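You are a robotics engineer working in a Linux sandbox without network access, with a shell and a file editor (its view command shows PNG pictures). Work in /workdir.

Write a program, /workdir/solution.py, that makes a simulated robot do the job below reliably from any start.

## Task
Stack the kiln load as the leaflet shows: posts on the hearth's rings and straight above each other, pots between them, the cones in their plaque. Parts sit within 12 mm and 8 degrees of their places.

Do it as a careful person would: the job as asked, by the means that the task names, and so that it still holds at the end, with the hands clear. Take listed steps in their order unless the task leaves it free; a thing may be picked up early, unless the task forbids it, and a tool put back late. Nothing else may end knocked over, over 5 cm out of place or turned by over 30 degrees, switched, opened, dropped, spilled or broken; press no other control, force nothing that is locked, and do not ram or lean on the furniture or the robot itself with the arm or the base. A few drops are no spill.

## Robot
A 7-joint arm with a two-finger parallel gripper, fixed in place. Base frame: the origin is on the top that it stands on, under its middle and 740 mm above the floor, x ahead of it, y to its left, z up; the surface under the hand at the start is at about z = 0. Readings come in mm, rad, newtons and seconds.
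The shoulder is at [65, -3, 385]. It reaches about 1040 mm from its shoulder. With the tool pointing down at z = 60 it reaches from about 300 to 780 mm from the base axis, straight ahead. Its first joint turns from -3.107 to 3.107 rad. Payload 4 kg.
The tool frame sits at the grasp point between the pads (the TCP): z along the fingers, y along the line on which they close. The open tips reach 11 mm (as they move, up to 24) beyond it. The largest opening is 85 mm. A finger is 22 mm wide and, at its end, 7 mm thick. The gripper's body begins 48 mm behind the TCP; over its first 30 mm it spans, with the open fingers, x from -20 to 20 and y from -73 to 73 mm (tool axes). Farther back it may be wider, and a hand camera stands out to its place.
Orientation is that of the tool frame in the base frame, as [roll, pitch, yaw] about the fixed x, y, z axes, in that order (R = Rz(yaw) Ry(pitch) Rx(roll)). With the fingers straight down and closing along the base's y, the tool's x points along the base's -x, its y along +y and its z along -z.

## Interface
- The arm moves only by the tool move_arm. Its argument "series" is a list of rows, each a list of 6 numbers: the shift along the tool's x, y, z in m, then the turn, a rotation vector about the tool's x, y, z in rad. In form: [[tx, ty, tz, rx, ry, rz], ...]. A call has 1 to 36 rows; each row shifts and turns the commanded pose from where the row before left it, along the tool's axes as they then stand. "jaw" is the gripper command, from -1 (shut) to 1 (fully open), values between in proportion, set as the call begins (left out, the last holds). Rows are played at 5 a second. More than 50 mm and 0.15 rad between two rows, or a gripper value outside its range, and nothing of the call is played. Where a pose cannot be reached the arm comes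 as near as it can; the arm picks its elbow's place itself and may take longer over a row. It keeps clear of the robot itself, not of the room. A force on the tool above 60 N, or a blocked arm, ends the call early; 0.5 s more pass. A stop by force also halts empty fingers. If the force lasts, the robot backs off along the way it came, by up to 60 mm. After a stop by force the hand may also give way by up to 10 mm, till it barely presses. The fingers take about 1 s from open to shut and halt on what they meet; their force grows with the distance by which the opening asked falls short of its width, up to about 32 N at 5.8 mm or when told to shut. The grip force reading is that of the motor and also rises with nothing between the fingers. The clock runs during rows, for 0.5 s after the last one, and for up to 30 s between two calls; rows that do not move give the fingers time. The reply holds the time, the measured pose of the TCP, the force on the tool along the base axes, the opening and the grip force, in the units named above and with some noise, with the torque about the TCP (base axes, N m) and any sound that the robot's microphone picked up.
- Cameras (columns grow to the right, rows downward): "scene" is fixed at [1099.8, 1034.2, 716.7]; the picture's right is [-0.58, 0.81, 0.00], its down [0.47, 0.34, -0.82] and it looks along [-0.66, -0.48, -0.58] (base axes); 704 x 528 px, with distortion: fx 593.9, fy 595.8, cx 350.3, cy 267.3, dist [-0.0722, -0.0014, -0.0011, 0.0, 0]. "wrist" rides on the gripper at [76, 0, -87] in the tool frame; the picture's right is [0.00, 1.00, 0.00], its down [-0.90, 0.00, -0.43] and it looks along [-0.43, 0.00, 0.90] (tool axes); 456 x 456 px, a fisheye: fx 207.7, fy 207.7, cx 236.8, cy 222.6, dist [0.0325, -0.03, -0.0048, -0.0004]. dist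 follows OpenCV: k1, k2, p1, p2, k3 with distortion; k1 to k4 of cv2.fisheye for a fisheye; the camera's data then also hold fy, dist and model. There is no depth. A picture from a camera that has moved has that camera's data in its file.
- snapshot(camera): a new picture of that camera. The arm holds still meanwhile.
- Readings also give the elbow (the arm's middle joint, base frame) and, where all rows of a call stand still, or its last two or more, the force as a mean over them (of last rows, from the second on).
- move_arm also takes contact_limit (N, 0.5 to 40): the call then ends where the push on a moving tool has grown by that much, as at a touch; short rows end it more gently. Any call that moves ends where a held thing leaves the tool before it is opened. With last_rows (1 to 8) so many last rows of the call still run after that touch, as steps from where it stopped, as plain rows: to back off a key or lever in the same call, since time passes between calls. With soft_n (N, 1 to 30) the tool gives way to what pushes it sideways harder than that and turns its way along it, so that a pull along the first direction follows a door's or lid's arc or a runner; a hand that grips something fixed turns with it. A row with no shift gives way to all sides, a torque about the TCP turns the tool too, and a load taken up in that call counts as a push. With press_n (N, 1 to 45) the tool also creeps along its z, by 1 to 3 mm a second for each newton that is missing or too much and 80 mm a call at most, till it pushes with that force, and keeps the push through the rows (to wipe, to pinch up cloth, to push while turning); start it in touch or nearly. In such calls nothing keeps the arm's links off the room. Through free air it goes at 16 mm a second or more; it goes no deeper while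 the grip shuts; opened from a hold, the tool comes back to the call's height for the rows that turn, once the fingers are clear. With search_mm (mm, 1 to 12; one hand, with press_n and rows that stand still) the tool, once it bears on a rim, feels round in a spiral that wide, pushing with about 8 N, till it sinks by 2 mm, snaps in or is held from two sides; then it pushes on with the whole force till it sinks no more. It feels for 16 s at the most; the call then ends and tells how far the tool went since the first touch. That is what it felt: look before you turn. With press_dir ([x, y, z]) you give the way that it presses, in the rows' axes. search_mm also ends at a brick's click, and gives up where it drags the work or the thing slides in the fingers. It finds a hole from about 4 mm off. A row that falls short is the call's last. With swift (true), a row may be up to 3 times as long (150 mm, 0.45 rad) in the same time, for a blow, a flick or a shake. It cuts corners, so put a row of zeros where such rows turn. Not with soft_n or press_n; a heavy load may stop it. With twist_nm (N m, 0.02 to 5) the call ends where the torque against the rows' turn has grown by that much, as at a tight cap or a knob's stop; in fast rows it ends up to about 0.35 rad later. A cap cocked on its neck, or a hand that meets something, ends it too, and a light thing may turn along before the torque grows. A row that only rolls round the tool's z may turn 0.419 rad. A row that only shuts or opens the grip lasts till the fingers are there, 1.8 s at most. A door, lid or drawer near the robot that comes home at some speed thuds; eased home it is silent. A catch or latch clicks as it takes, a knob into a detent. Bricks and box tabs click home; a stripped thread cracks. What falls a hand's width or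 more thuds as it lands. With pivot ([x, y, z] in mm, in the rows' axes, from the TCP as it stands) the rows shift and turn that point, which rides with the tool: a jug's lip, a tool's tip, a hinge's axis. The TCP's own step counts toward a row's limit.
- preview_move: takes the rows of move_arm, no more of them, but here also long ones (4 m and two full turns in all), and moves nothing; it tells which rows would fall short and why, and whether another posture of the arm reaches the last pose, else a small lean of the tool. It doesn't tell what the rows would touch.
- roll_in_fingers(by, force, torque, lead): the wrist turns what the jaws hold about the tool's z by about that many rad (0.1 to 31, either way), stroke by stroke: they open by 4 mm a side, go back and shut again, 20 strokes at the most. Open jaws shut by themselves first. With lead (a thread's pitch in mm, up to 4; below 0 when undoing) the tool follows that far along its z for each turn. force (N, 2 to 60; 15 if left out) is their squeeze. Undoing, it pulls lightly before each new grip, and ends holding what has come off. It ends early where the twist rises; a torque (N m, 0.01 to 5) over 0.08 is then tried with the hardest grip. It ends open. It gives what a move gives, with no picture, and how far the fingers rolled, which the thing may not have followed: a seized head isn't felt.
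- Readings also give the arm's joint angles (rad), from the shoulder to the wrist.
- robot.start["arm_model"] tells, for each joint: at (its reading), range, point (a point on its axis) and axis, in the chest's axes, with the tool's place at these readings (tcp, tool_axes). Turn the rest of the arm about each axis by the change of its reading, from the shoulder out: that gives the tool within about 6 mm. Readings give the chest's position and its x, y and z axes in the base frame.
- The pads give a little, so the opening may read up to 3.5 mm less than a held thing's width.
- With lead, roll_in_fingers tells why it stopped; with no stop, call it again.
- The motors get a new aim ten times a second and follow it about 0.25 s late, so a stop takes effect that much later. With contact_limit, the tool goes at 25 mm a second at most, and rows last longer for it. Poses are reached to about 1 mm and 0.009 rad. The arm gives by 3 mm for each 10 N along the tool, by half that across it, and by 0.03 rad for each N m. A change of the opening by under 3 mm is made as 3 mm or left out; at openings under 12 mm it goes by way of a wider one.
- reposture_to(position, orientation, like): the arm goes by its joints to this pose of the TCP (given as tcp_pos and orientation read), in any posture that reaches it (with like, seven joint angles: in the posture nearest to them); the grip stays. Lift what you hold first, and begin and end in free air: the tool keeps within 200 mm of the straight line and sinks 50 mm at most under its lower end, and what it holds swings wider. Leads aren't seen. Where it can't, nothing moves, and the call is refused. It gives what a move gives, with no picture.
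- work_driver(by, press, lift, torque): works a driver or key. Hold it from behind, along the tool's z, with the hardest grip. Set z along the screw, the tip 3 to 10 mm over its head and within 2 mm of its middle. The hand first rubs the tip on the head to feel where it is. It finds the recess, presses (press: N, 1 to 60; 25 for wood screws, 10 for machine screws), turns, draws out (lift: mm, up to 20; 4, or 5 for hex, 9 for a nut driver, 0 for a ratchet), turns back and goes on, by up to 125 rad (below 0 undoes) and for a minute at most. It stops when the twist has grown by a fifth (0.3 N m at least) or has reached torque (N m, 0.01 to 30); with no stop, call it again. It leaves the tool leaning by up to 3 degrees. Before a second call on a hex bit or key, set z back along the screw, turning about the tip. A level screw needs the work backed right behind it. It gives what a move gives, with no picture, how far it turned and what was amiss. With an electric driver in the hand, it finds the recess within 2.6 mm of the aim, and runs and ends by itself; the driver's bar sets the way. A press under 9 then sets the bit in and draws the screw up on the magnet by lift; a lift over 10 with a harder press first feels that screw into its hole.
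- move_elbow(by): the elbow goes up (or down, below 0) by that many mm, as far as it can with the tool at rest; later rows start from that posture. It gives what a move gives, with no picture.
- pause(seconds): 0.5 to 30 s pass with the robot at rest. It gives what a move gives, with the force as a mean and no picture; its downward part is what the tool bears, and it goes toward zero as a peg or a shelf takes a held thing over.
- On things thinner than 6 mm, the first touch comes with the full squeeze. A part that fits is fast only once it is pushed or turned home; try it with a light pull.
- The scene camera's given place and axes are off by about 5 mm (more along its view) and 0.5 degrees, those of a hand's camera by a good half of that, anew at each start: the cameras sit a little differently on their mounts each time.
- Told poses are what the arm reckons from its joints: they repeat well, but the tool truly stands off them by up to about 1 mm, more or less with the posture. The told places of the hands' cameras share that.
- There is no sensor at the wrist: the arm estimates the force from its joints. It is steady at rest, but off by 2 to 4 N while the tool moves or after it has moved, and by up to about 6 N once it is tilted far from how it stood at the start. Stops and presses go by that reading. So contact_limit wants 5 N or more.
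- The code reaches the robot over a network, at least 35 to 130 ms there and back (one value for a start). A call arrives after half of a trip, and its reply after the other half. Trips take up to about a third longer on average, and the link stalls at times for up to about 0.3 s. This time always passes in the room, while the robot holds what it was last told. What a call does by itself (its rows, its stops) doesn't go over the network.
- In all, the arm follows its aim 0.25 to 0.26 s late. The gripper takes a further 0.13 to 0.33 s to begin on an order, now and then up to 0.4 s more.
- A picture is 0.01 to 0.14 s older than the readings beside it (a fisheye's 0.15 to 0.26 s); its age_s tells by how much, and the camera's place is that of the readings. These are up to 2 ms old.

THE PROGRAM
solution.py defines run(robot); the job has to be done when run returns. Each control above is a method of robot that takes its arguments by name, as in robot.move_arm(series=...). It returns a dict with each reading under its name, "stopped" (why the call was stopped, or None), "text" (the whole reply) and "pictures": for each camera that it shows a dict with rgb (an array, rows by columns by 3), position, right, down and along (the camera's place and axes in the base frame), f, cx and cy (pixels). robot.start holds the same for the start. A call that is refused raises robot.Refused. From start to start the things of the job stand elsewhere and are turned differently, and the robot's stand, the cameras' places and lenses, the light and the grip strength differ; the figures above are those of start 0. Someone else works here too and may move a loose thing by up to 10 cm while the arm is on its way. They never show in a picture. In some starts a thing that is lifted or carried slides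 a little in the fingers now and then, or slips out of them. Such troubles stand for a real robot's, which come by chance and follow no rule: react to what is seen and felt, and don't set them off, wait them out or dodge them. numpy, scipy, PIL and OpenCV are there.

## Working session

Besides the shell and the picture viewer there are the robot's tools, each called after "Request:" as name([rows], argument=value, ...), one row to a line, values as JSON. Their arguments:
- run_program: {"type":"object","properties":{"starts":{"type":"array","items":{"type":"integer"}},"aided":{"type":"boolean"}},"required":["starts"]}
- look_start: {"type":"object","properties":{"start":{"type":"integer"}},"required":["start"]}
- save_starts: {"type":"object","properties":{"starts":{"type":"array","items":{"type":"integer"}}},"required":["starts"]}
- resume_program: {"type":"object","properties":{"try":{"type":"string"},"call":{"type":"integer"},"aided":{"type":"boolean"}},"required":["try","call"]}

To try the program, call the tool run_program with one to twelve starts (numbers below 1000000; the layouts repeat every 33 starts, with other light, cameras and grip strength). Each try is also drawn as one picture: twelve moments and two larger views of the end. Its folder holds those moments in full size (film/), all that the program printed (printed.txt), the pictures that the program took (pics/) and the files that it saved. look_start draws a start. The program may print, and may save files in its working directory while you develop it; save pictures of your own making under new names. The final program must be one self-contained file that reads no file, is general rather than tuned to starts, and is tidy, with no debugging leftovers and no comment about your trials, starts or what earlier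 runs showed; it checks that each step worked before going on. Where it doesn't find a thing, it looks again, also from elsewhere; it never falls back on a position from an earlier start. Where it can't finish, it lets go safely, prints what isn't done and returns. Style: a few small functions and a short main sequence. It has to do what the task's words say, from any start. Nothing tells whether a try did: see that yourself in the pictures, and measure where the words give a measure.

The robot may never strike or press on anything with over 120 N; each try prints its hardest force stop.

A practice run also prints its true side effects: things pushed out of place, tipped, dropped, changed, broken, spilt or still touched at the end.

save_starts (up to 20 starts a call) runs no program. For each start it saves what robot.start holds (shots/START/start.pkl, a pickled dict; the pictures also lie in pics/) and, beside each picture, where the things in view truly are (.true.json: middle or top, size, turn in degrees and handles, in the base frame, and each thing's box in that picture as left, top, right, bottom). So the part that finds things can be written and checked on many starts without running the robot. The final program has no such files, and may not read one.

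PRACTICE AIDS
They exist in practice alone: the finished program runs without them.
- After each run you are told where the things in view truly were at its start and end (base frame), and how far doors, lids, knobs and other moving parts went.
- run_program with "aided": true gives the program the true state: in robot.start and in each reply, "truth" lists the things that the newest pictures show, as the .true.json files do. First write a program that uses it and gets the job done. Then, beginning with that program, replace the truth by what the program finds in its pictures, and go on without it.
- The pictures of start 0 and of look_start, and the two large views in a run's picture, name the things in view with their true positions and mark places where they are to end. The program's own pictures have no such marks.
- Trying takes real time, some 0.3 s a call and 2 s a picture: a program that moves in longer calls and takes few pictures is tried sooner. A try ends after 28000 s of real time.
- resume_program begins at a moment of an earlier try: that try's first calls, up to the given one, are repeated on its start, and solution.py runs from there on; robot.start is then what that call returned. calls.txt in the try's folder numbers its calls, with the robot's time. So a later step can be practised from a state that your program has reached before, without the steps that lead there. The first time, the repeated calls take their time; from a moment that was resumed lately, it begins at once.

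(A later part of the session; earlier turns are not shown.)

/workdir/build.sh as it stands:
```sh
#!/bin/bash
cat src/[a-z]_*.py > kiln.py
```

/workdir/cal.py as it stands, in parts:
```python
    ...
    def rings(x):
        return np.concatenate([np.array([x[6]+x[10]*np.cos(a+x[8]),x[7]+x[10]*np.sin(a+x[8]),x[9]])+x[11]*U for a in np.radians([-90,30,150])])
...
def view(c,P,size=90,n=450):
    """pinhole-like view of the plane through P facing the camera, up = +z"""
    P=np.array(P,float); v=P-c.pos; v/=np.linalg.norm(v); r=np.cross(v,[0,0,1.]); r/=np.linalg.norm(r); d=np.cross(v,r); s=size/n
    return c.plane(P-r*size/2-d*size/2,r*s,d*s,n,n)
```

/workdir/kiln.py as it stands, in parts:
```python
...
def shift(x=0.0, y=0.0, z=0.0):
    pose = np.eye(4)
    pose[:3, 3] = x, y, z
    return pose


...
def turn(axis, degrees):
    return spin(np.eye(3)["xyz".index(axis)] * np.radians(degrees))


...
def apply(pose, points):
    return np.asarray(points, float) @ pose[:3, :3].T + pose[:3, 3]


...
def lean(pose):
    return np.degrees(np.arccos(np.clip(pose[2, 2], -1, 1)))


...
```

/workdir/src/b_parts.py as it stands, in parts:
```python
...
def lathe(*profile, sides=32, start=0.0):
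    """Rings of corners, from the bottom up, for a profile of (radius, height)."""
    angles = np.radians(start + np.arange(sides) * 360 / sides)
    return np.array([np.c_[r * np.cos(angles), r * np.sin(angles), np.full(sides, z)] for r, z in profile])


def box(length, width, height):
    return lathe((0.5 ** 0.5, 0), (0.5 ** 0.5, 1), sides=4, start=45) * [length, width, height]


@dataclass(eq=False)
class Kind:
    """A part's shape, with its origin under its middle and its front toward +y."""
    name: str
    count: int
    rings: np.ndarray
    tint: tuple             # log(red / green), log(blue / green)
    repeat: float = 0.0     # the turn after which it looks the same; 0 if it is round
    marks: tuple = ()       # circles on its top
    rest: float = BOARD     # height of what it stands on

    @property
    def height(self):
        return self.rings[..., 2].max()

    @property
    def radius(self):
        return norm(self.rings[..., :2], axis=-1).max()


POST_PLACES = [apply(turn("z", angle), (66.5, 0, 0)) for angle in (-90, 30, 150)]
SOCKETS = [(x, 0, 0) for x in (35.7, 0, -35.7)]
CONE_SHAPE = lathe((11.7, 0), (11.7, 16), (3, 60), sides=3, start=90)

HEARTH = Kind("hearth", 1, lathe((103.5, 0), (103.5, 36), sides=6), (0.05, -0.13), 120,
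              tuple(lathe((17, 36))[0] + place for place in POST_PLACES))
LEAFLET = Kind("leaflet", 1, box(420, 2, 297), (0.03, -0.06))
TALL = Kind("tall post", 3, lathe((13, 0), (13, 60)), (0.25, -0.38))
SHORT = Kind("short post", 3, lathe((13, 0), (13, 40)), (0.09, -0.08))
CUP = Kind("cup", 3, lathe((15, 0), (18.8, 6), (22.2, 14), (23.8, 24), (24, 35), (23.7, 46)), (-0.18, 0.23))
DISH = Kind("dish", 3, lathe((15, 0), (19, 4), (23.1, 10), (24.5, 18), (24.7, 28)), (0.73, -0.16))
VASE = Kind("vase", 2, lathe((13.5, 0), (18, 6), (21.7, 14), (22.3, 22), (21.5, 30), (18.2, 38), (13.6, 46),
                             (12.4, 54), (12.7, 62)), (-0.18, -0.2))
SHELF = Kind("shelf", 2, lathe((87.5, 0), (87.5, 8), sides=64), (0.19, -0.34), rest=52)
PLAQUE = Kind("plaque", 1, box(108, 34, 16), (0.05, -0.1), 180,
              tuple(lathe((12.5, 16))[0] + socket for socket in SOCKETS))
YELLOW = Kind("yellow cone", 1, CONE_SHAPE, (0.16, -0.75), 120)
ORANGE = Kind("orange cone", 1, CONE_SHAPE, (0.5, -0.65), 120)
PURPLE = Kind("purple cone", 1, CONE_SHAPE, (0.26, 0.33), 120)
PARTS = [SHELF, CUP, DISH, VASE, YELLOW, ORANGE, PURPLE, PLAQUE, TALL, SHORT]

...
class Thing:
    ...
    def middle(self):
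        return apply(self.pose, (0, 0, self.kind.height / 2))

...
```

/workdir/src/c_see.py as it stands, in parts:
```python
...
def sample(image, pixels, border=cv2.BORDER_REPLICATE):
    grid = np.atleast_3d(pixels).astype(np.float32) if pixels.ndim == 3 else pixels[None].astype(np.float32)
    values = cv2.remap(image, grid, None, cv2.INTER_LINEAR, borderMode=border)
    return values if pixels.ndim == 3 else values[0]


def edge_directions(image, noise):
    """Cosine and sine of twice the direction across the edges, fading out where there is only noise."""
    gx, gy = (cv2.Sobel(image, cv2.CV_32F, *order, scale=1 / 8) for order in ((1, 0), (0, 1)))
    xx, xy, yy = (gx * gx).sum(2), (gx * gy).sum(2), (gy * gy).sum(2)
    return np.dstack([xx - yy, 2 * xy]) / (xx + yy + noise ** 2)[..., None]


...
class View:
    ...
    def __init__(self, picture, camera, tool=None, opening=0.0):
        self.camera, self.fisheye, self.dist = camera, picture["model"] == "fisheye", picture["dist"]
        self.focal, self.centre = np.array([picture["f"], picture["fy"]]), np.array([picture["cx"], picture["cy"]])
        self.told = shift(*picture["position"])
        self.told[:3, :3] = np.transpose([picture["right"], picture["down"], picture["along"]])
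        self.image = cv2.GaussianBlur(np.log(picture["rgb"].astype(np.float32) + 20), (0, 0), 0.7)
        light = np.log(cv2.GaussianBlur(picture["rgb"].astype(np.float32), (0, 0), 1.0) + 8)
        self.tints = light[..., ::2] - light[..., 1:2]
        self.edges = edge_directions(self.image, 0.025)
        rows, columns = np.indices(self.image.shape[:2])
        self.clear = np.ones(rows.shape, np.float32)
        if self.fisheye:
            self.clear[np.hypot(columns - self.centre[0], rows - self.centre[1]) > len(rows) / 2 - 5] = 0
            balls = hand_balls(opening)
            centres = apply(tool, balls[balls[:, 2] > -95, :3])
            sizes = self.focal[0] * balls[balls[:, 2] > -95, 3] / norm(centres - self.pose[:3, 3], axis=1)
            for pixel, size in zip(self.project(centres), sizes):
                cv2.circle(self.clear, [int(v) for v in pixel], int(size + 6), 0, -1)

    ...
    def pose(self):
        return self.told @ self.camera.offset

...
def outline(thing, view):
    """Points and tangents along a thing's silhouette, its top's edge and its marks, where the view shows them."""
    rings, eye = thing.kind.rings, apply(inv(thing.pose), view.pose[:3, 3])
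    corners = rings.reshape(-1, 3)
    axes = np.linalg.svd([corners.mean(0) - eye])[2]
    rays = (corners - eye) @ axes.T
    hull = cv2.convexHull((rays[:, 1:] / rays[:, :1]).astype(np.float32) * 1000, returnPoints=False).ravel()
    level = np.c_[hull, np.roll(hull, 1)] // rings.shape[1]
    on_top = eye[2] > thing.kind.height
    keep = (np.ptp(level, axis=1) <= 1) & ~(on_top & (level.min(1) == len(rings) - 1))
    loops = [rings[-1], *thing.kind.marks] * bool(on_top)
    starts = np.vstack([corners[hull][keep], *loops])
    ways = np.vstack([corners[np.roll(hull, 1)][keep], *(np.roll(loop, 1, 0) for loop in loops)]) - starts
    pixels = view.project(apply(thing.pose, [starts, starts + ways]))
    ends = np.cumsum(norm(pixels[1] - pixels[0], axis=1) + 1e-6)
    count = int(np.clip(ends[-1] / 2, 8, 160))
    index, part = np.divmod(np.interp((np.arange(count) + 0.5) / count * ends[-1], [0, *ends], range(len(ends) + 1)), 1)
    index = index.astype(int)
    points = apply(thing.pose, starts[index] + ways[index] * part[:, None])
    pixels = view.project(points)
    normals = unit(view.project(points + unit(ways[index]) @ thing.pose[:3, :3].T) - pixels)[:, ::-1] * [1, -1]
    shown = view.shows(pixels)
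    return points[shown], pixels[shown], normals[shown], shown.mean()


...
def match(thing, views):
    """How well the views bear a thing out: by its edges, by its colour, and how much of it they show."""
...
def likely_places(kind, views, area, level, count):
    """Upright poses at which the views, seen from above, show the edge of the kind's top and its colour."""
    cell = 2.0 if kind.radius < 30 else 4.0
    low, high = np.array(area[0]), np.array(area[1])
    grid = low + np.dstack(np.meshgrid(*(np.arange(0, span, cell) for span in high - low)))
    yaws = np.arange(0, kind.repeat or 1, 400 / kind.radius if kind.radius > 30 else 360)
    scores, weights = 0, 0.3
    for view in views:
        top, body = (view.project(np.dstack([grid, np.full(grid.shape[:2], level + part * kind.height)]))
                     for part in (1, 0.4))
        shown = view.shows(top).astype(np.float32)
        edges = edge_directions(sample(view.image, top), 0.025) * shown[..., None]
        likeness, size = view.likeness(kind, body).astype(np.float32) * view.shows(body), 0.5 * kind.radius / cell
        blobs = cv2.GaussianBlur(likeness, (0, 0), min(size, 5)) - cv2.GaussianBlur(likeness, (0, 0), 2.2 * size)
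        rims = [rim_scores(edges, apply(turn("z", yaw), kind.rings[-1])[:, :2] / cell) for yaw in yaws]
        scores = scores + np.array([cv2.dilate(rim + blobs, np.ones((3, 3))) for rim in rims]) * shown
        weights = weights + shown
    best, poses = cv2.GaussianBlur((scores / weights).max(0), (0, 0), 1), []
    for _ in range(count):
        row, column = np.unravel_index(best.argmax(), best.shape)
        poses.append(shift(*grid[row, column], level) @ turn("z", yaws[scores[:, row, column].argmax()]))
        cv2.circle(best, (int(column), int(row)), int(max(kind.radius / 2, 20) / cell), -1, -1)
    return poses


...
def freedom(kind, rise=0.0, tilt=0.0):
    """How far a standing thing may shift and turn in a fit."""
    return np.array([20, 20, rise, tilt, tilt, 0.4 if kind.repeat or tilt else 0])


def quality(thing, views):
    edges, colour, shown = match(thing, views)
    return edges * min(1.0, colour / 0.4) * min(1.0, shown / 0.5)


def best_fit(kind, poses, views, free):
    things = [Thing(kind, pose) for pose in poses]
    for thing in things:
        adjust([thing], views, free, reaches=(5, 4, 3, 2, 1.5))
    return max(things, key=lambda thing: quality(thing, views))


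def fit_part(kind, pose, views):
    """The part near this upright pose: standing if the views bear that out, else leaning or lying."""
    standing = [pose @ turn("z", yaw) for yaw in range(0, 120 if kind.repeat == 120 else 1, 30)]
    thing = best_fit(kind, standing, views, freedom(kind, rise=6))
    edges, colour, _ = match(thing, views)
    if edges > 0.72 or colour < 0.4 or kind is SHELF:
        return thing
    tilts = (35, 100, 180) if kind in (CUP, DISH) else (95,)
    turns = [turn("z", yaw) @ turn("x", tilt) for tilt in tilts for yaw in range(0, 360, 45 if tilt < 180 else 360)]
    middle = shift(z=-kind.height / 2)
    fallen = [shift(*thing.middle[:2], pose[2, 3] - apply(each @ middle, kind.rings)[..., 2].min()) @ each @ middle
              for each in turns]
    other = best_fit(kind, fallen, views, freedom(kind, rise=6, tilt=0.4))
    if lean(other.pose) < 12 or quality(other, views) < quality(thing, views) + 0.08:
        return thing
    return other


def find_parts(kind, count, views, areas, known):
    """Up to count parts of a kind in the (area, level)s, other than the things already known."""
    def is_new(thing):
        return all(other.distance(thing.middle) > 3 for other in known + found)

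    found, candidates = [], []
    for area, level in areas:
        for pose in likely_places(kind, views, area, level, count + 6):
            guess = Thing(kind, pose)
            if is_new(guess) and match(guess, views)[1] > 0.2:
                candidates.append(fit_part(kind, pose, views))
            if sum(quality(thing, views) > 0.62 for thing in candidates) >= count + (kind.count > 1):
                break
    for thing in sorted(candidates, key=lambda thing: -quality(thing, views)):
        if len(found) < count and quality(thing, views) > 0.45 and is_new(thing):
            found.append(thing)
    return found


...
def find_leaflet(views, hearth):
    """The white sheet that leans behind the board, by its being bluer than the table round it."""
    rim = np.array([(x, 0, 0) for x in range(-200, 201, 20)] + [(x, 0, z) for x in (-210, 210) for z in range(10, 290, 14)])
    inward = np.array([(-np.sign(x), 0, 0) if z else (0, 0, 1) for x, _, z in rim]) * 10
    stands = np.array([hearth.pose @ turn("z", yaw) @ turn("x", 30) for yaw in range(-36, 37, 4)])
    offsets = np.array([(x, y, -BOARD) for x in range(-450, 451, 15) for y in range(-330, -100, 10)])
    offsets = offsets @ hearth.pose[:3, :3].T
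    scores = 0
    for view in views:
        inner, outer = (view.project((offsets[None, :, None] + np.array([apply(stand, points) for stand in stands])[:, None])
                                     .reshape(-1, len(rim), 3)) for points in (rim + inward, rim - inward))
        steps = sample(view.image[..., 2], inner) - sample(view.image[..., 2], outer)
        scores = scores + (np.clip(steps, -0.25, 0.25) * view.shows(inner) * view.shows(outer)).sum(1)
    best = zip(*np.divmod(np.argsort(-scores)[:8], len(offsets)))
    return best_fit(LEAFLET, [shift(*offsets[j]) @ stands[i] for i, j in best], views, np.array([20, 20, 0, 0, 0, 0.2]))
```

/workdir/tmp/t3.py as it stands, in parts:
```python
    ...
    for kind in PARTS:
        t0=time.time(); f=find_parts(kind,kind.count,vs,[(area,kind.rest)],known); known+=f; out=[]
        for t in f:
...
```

View /workdir/tmp/a.png

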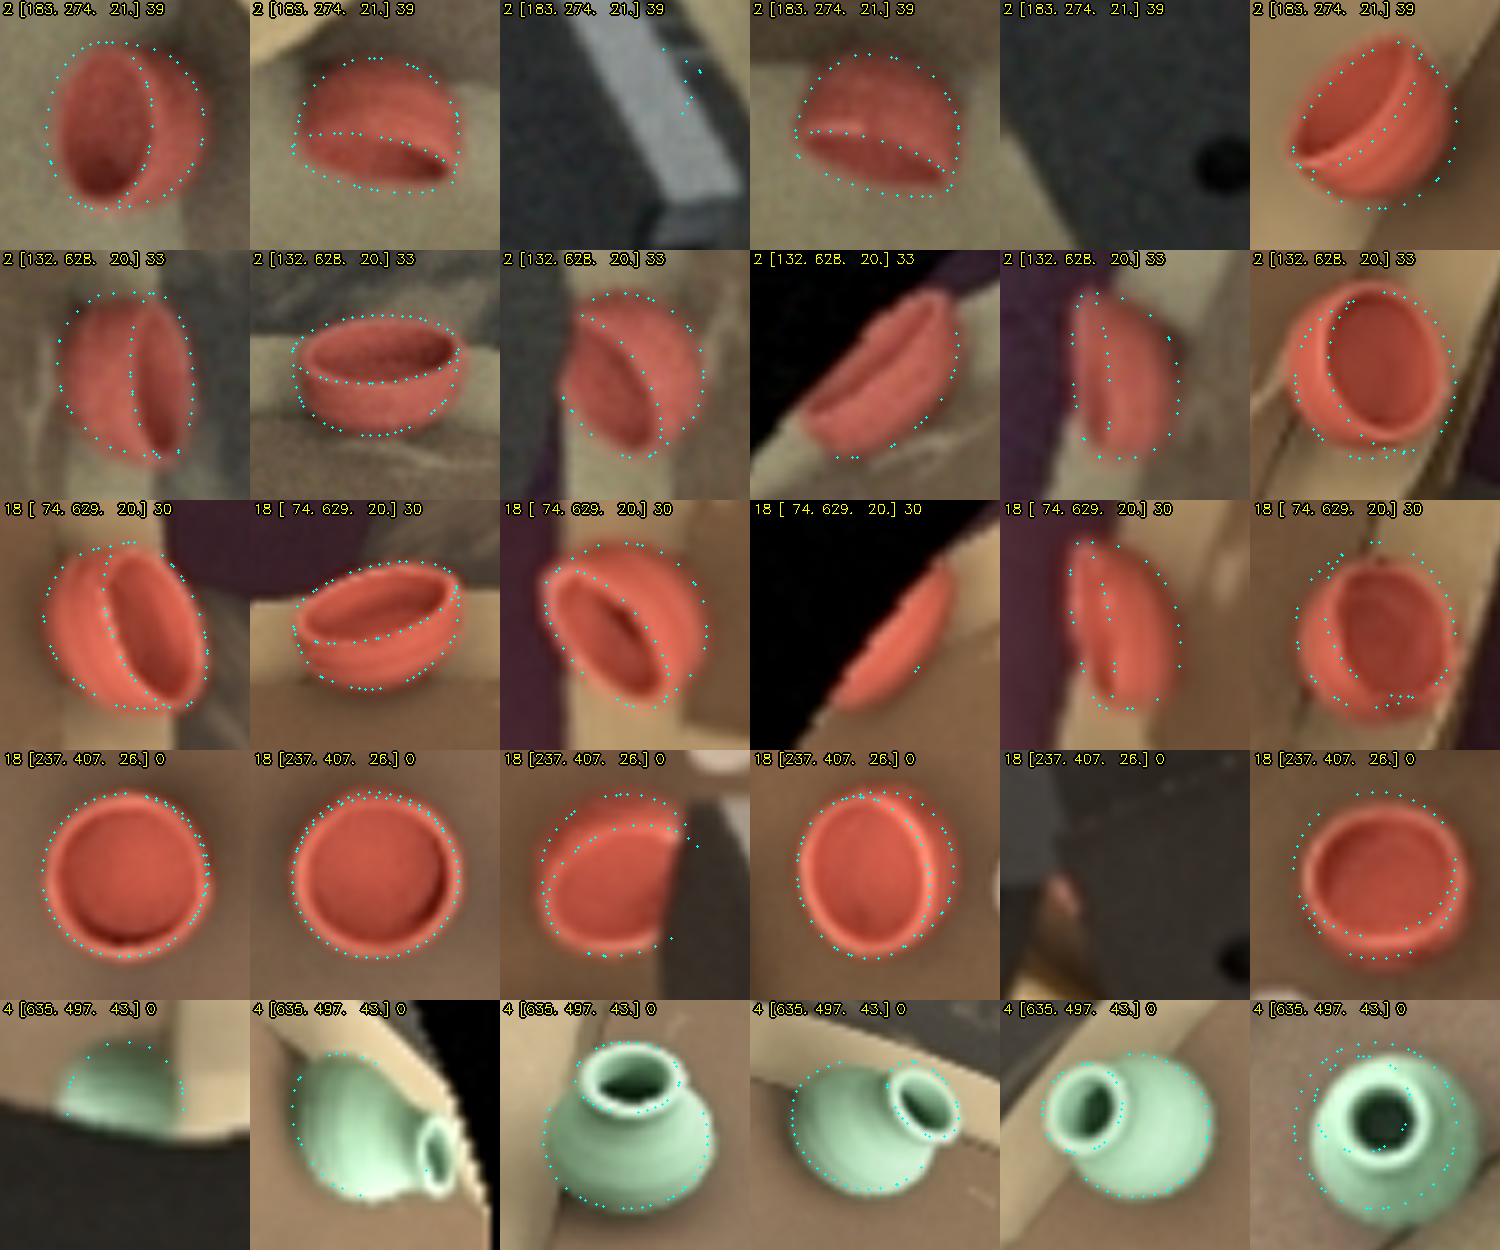

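```bash
cd /workdir; python3 - <<'EOF'
p='src/b_parts.py'; s=open(p).read()
a=s.index('@dataclass(eq=False)\nclass Kind'); b=s.index('@dataclass(eq=False)\nclass Thing')
s=s[:a]+'''@dataclass(eq=False)
class Kind:
    """A part's shape, with its origin under its middle and its front toward +y."""
    name: str
    count: int
    rings: np.ndarray
    tint: tuple             # log(red / green), log(blue / green)
    repeat: float = 0.0     # the turn after which it looks the same; 0 if it is round
    mouth: float = 0.0      # a pot's inner radius
    marks: tuple = ()       # circles on its top
    tilts: tuple = ()       # how it may come to rest other than upright

    @property
    def height(self):
        return self.rings[-1, 0, 2]

    @property
    def radius(self):
        return norm(self.rings[..., :2], axis=-1).max()

    @property
    def rim(self):
        return lathe((self.mouth, self.height))[0] if self.mouth else self.rings[-1]


POST_PLACES = [apply(turn("z", angle), (66.5, 0, 0)) for angle in (-90, 30, 150)]
SOCKETS = [(x, 0, 0) for x in (35.7, 0, -35.7)]
CONE_SHAPE = lathe((11.7, 0), (11.7, 16), (3, 60), sides=3, start=90)

HEARTH = Kind("hearth", 1, lathe((103.5, 0), (103.5, 36), sides=6), (0.05, -0.13), 120,
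              marks=[lathe((17, 36))[0] + place for place in POST_PLACES])
LEAFLET = Kind("leaflet", 1, box(420, 2, 297), (0.03, -0.06))
TALL = Kind("tall post", 3, lathe((13, 0), (13, 60)), (0.25, -0.38), tilts=(90,))
SHORT = Kind("short post", 3, lathe((13, 0), (13, 40)), (0.09, -0.08), tilts=(90,))
CUP = Kind("cup", 3, lathe((15, 0), (18.8, 6), (22.2, 14), (23.8, 24), (24, 35), (23.7, 46)), (-0.18, 0.23),
           mouth=20, tilts=(30, 85))
DISH = Kind("dish", 3, lathe((15, 0), (19, 4), (23.1, 10), (24.5, 18), (24.7, 28)), (0.73, -0.16),
            mouth=21, tilts=(35, 80))
VASE = Kind("vase", 2, lathe((13.5, 0), (18, 6), (21.7, 14), (22.3, 22), (21.5, 30), (18.2, 38), (13.6, 46),
                             (12.4, 54), (12.7, 62)), (-0.18, -0.2), mouth=9, tilts=(95,))
SHELF = Kind("shelf", 2, lathe((87.5, 0), (87.5, 8), sides=64), (0.19, -0.34))
PLAQUE = Kind("plaque", 1, box(108, 34, 16), (0.05, -0.1), 180,
              marks=[lathe((12.5, 16))[0] + socket for socket in SOCKETS])
YELLOW = Kind("yellow cone", 1, CONE_SHAPE, (0.16, -0.75), 120, tilts=(101,))
ORANGE = Kind("orange cone", 1, CONE_SHAPE, (0.5, -0.65), 120, tilts=(101,))
PURPLE = Kind("purple cone", 1, CONE_SHAPE, (0.26, 0.33), 120, tilts=(101,))
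CONES = [YELLOW, ORANGE, PURPLE]
PARTS = [SHELF, CUP, DISH, VASE, *CONES, PLAQUE, TALL, SHORT]


'''+s[b:]
open(p,'w').write(s)
p='src/c_see.py'; s=open(p).read()
a=s.index("        self.image = cv2"); b=s.index("        rows, columns = np.indices")
s=s[:a]+'''        light = np.log(cv2.GaussianBlur(picture["rgb"].astype(np.float32), (0, 0), 0.7) + 8)
        self.tints = cv2.GaussianBlur(light[..., ::2] - light[..., 1:2], (0, 0), 0.5)
        self.image = np.dstack([light.mean(2), 2 * self.tints])
        self.edges = edge_directions(self.image, 0.025)
'''+s[b:]
a=s.index("    level = np.c_[hull"); b=s.index("    starts = np.vstack")
s=s[:a]+'''    keep = np.abs(hull // rings.shape[1] - np.roll(hull, 1) // rings.shape[1]) <= 1
    loops = [thing.kind.rim, *thing.kind.marks] if eye[2] > thing.kind.height else []
'''+s[b:]
s=s.replace("kind.rings[-1])[:, :2] / cell","kind.rim)[:, :2] / cell")
a=s.index("def fit_part"); b=s.index("def find_parts")
s=s[:a]+'''def fit_part(kind, pose, views):
    """The part near this upright pose: standing if the views bear that out, else leaning or lying."""
    standing = [pose @ turn("z", yaw) for yaw in range(0, 120 if kind.repeat == 120 else 1, 30)]
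    thing = best_fit(kind, standing, views, freedom(kind, rise=6))
    edges, colour, _ = match(thing, views)
    if edges > 0.7 or colour < 0.35 or not kind.tilts:
        return thing
    turns = [turn("z", yaw) @ turn("x", tilt) @ shift(z=-kind.height / 2)
             for tilt in kind.tilts for yaw in range(0, 360, 45)]
    fallen = [shift(*thing.middle[:2], pose[2, 3] - apply(each, kind.rings)[..., 2].min()) @ each for each in turns]
    other = best_fit(kind, fallen, views, freedom(kind, rise=6, tilt=0.2))
    return other if lean(other.pose) > 12 and quality(other, views) > quality(thing, views) + 0.08 else thing


'''+s[b:]
s=s.replace("steps = sample(view.image[..., 2], inner) - sample(view.image[..., 2], outer)","steps = (sample(view.image, inner) - sample(view.image, outer)) @ [0.5, -0.25, 0.5]")
open(p,'w').write(s)
EOF
./build.sh; sed -i 's/kind.rest/52 if kind is SHELF else BOARD/' tmp/t3.py; python3 tmp/t3.py
```

```text
2 leaflet [   9.54 -175.8   -12.  ] -6.5067373928228776 [0.61 0.56 3.06] 3.7s
   shelf 0.89*2.5 0.85*1.5 0.5s;   cup 0.89*1.6 0.88*1.1 0.85*1.6 1.1s;   dish 0.93*3.2 0.83*1.9 lean 32/33 0.74*4.7 lean 0/39 1.4s;   vase 0.93*1.7 0.91*1.9 1.0s;   yellow cone 0.59(67,540,13.3,114) 1.6s;   orange cone 0.64(177,541,12.2,1) 0.5s;   purple cone 0.65(121,542,12.0,10) 0.5s;   plaque 0.82(287,565,12.6,180) 0.7s;   tall post 0.82*1.5 0.81*1.7 0.71*2.1 1.0s;   short post 0.89*1.6 0.87*1.8 0.84*1.9 0.4s;
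    joint [1.7 0.9 1.9 0.9 1.9 2.1 0.9 3.8 1.1 1.  1.  1.  1.6 1.  1.2 1.4] z [12.6 51.8 51.3 13.7 12.6 13.1 10.2  8.   3.4 12.4 11.6 14.  12.7 12.2 13.1 11.6 11.6 10.8 11.6 11.5 10.9] [-1.75  0.43  0.73]
4 leaflet [  34.17 -170.09  -12.  ] 6.772574878923104 [0.79 0.54 2.71] 3.9s
   shelf 0.88*1.8 0.85*1.6 0.5s;   cup 0.91*0.7 0.89*0.9 0.87*1.1 0.8s;   dish 0.94*2.5 0.93*3.2 0.86*3.8 0.8s;   vase 0.91*1.6 0.88*2.3 0.6s;   yellow cone 0.65(48,434,12.3,43) 0.4s;   orange cone 0.69(176,440,10.9,118) 0.5s;   purple cone 0.67(121,440,12.1,7) 0.6s;   plaque 0.77(287,465,11.7,0) 0.7s;   tall post 0.88*1.3 0.85*1.3 0.83*1.1 0.9s;   short post 0.89*1.9 0.87*2.0 0.79*1.9 0.4s;
    joint [1.2 1.3 1.  0.6 0.8 1.8 2.3 2.9 1.5 1.7 0.8 0.9 0.7 1.4 1.6 1.5] z [12.5 50.8 51.4 13.  12.2 11.6 10.7 10.   9.1 12.2 10.7 12.2 11.3 12.9 12.1 11.7 11.4 11.6 11.1 10.8 10.8] [ 0.04  0.26 -1.17]
6 leaflet [  24.17 -193.02  -12.  ] 10.59734198637619 [0.67 0.65 2.87] 3.6s
   shelf 0.91*2.1 0.83*2.0 0.5s;   cup 0.89*1.2 0.87*0.5 0.80*0.9 1.3s;   dish 0.91*2.8 0.88*2.9 0.87*3.9 1.3s;   vase 0.80*1.3 0.79*4.0 0.7s;   yellow cone 0.64(68,541,13.0,3) 0.5s;   orange cone 0.63(176,540,10.9,116) 0.4s;   purple cone 0.67(127,551,12.7,58) 0.5s;   plaque 0.65(286,565,13.2,180) 0.9s;   tall post 0.83*1.3 0.81*1.4 0.78*1.9 1.1s;   short post 0.88*1.7 0.88*1.4 0.86*2.0 0.5s;
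    joint [1.1 1.2 0.7 0.9 1.2 1.7 1.7 2.7 1.6 4.1 0.9 0.8 1.4 1.  0.8 1.3] z [13.1 51.3 51.6 12.3 12.5 12.5 10.5 10.9  9.4 12.9 14.4 13.6 11.2 12.9 13.7 11.6 11.6 11.2 11.2 12.  11.7] [ 0.48  2.39 -5.05]
8 leaflet [  14.28 -178.95  -12.  ] -3.63135149807651 [0.55 0.59 2.99] 3.7s
   shelf 0.92*1.8 0.91*1.1 0.5s;   cup 0.89*1.4 0.89*0.7 0.88*0.4 1.0s;   dish 0.95*2.6 0.95*2.3 0.94*3.1 0.5s;   vase 0.91*1.9 0.86*2.2 0.9s;   yellow cone 0.62(68,539,14.3,0) 0.5s;   orange cone 0.71(167,534,11.9,83) 0.3s;   purple cone 0.64(121,540,12.1,7) 0.5s;   plaque 0.83(286,574,11.8,89) 0.8s;   tall post 0.85*1.5 0.83*1.2 0.79*1.6 1.1s;   short post 0.91*1.6 0.90*1.3 0.88*1.2 0.5s;
    joint [0.9 0.7 1.  0.7 0.5 1.8 1.4 2.2 1.7 1.9 0.9 0.7 1.1 1.  0.8 0.9] z [12.7 51.7 51.8 11.9 12.4 12.4 10.3 10.7  9.9 12.1 11.5 15.1 12.4 12.8 12.8 11.5 11.7 11.  11.4 11.8 11.5] [ 2.61  0.97 -2.52]
15 leaflet [   8.94 -153.97  -12.  ] -2.1060685378776483 [0.6  0.7  3.34] 3.5s
   shelf 0.93*2.9 0.91*2.8 0.7s;   cup 0.90*2.5 0.88*2.0 0.87*2.5 1.0s;   dish 0.95*3.5 0.95*3.2 0.84*4.5 1.3s;   vase 0.88*3.2 0.87*2.7 1.1s;   yellow cone 0.59(360,263,13.5,72) 1.7s;   orange cone 0.72(458,182,13.0,56) 0.7s;   purple cone 0.71(399,224,12.4,78) 0.9s;   plaque 0.77(532,125,12.6,135) 2.3s;   tall post 0.85*2.6 0.84*2.6 0.76*2.3 1.6s;   short post 0.91*2.2 0.91*2.4 0.88*2.2 1.0s;
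    joint [1.7 2.  2.9 3.  1.9 2.4 1.9 3.3 2.9 2.9 2.  2.2 0.9 1.8 2.  1.4] z [13.7 51.6 52.2 13.5 14.3 12.6 11.2 11.3  9.8 12.9 13.6 14.8 14.3 13.5 14.2 12.6 12.7 12.  12.7 12.7 12.1] [1.44 1.08 3.52]
18 leaflet [ -26.03 -192.9   -12.  ] 3.5470977591276296 [0.86 0.61 2.64] 3.9s
   shelf 0.90*2.1 0.87*1.3 0.5s;   cup 0.90*1.8 0.86*0.2 0.84*1.1 0.9s;   dish 0.93*3.5 0.91*2.1 0.80*1.3 lean 28/30 1.2s;   vase 0.84*0.8 0.80*1.9 0.5s;   yellow cone 0.58(68,540,14.4,2) 1.5s;   orange cone 0.66(176,541,11.3,2) 0.5s;   purple cone 0.63(122,541,13.5,3) 0.5s;   plaque 0.85(286,565,12.5,0) 0.8s;   tall post 0.86*0.9 0.79*1.1 0.73*1.6 1.3s;   short post 0.90*1.4 0.88*1.3 0.86*1.6 0.8s;
    joint [1.6 1.4 2.1 0.6 1.5 2.  1.5 0.6 0.8 2.3 0.8 0.8 1.5 0.9 1.  1.3] z [12.4 51.2 51.9 12.9 12.4 13.2 10.3 11.   7.2 12.5 13.1 14.9 11.9 14.4 12.9 11.7 11.4 10.9 11.4 11.5 10.9] [ 4.59  0.78 -0.02]
```

```bash
cd /workdir && ls && cat src/a_geom.py src/b_parts.py
```

```text
build.sh
cal.py
core.py
dev.py
kiln.py
lib.py
mk.sh
motion.py
pics
runs
shapefit.py
shots
solution.py
src
start0
tmp
"""Stacks the kiln load as the leaflet shows. Lengths are in mm; poses are 4 x 4 matrices in the base frame."""
from dataclasses import dataclass
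from itertools import product

import cv2
import numpy as np
from numpy.linalg import inv, norm
from scipy.spatial.transform import Rotation


# ---------------------------------------------------------------- poses

def shift(x=0.0, y=0.0, z=0.0):
    pose = np.eye(4)
    pose[:3, 3] = x, y, z
    return pose


def spin(vector):
    pose = np.eye(4)
    pose[:3, :3] = cv2.Rodrigues(np.array(vector, float))[0]
    return pose


def turn(axis, degrees):
    return spin(np.eye(3)["xyz".index(axis)] * np.radians(degrees))


def rotvec(pose):
    return Rotation.from_matrix(pose[:3, :3]).as_rotvec()


def apply(pose, points):
    return np.asarray(points, float) @ pose[:3, :3].T + pose[:3, 3]


def unit(vectors):
    return vectors / (norm(vectors, axis=-1, keepdims=True) + 1e-12)


def aim(heading, tilt=0.0, roll=0.0):
    """The tool pointing down, its fingers tipped by tilt toward the heading, where its camera is."""
    return turn("z", heading) @ turn("y", -tilt) @ turn("x", 180) @ turn("z", roll)


def bearing(vector):
    return np.degrees(np.arctan2(vector[1], vector[0]))


def lean(pose):
    return np.degrees(np.arccos(np.clip(pose[2, 2], -1, 1)))


# ---------------------------------------------------------------- the parts

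BOARD = 12.0            # top of the board that the parts stand on
BOARD_TINT = 0.23, -0.21


def lathe(*profile, sides=32, start=0.0):
    """Rings of corners, from the bottom up, for a profile of (radius, height)."""
    angles = np.radians(start + np.arange(sides) * 360 / sides)
    return np.array([np.c_[r * np.cos(angles), r * np.sin(angles), np.full(sides, z)] for r, z in profile])


def box(length, width, height):
    return lathe((0.5 ** 0.5, 0), (0.5 ** 0.5, 1), sides=4, start=45) * [length, width, height]


@dataclass(eq=False)
class Kind:
    """A part's shape, with its origin under its middle and its front toward +y."""
    name: str
    count: int
    rings: np.ndarray
    tint: tuple             # log(red / green), log(blue / green)
    repeat: float = 0.0     # the turn after which it looks the same; 0 if it is round
    mouth: float = 0.0      # a pot's inner radius
    marks: tuple = ()       # circles on its top
    tilts: tuple = ()       # how it may come to rest other than upright

    @property
    def height(self):
        return self.rings[-1, 0, 2]

    @property
    def radius(self):
        return norm(self.rings[..., :2], axis=-1).max()

    @property
    def rim(self):
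        return lathe((self.mouth, self.height))[0] if self.mouth else self.rings[-1]


POST_PLACES = [apply(turn("z", angle), (66.5, 0, 0)) for angle in (-90, 30, 150)]
SOCKETS = [(x, 0, 0) for x in (35.7, 0, -35.7)]
CONE_SHAPE = lathe((11.7, 0), (11.7, 16), (3, 60), sides=3, start=90)

HEARTH = Kind("hearth", 1, lathe((103.5, 0), (103.5, 36), sides=6), (0.05, -0.13), 120,
              marks=[lathe((17, 36))[0] + place for place in POST_PLACES])
LEAFLET = Kind("leaflet", 1, box(420, 2, 297), (0.03, -0.06))
TALL = Kind("tall post", 3, lathe((13, 0), (13, 60)), (0.25, -0.38), tilts=(90,))
SHORT = Kind("short post", 3, lathe((13, 0), (13, 40)), (0.09, -0.08), tilts=(90,))
CUP = Kind("cup", 3, lathe((15, 0), (18.8, 6), (22.2, 14), (23.8, 24), (24, 35), (23.7, 46)), (-0.18, 0.23),
           mouth=20, tilts=(30, 85))
DISH = Kind("dish", 3, lathe((15, 0), (19, 4), (23.1, 10), (24.5, 18), (24.7, 28)), (0.73, -0.16),
            mouth=21, tilts=(35, 80))
VASE = Kind("vase", 2, lathe((13.5, 0), (18, 6), (21.7, 14), (22.3, 22), (21.5, 30), (18.2, 38), (13.6, 46),
                             (12.4, 54), (12.7, 62)), (-0.18, -0.2), mouth=9, tilts=(95,))
SHELF = Kind("shelf", 2, lathe((87.5, 0), (87.5, 8), sides=64), (0.19, -0.34))
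PLAQUE = Kind("plaque", 1, box(108, 34, 16), (0.05, -0.1), 180,
              marks=[lathe((12.5, 16))[0] + socket for socket in SOCKETS])
YELLOW = Kind("yellow cone", 1, CONE_SHAPE, (0.16, -0.75), 120, tilts=(101,))
ORANGE = Kind("orange cone", 1, CONE_SHAPE, (0.5, -0.65), 120, tilts=(101,))
PURPLE = Kind("purple cone", 1, CONE_SHAPE, (0.26, 0.33), 120, tilts=(101,))
CONES = [YELLOW, ORANGE, PURPLE]
PARTS = [SHELF, CUP, DISH, VASE, *CONES, PLAQUE, TALL, SHORT]


@dataclass(eq=False)
class Thing:
    kind: Kind
    pose: np.ndarray

    @property
    def middle(self):
        return apply(self.pose, (0, 0, self.kind.height / 2))

    @property
    def corners(self):
        return apply(self.pose, self.kind.rings.reshape(-1, 3))

    def distance(self, points):
        """How far the points are outside the thing."""
        local, rings, half = apply(inv(self.pose), points), self.kind.rings, self.kind.height / 2
        if rings.shape[1] == 4:
            across = (np.abs(local[..., :2]) - rings[0, 0, :2]).max(-1)
        else:
            radius = np.interp(local[..., 2], rings[:, 0, 2], norm(rings[:, 0, :2], axis=1))
            across = np.hypot(local[..., 0], local[..., 1]) - radius
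        along = np.abs(local[..., 2] - half) - half
        return np.hypot(np.maximum(across, 0), np.maximum(along, 0)) + np.minimum(np.maximum(across, along), 0)


def fixture(rings, pose):
    return Thing(Kind("fixture", 1, rings, (0, 0)), pose)


ROBOT_STAND = [fixture(box(220, 354, 36), shift(13, 40, 65)), fixture(lathe((29, 0), (29, 1200)), shift(-50, 173, 0))]


# ---------------------------------------------------------------- the hand

def tip_reach(opening):
    """How far the finger tips stand out beyond the TCP."""
    return np.sqrt(57.2 ** 2 - (opening / 2 - 5.3) ** 2) - 33.1


def hand_balls(opening):
    """The hand and wrist as balls (x, y, z, radius) in the tool frame."""
    y, z = opening / 2, tip_reach(opening)
    corner = (55 + y / 5, -77 - y / 4)
    rods = [((y + 3.5, z - 3.5), (y + 3.5, z - 34), 7.5, 3.7), ((y + 8, z - 42), (y + 25, z - 51), 6, 7.5),
            ((y + 7.5, z - 44), (13, -77), 13, 6.5), ((y + 25, z - 51), corner, 6, 8), (corner, (30, -86), 6, 10)]
    balls = [(x, side * b, c, radius) for start, end, half, radius in rods for b, c in np.linspace(start, end, 5)
             for x in (-half, 0, half) for side in (1, -1)]
    balls += [(a, b, -73, 15) for a, b in product((-18, 18), (-14, 0, 14))] + [(0, b, -92, 30) for b in (-14, 14)]
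    balls += [(0, 0, c, 39) for c in range(-115, -320, -24)]
    balls += [(58, b, -158, 21) for b in (-24, 0, 24)] + [(82, 0, -99, 21), (-48, 0, -102, 22)]
    return np.array(balls)
```

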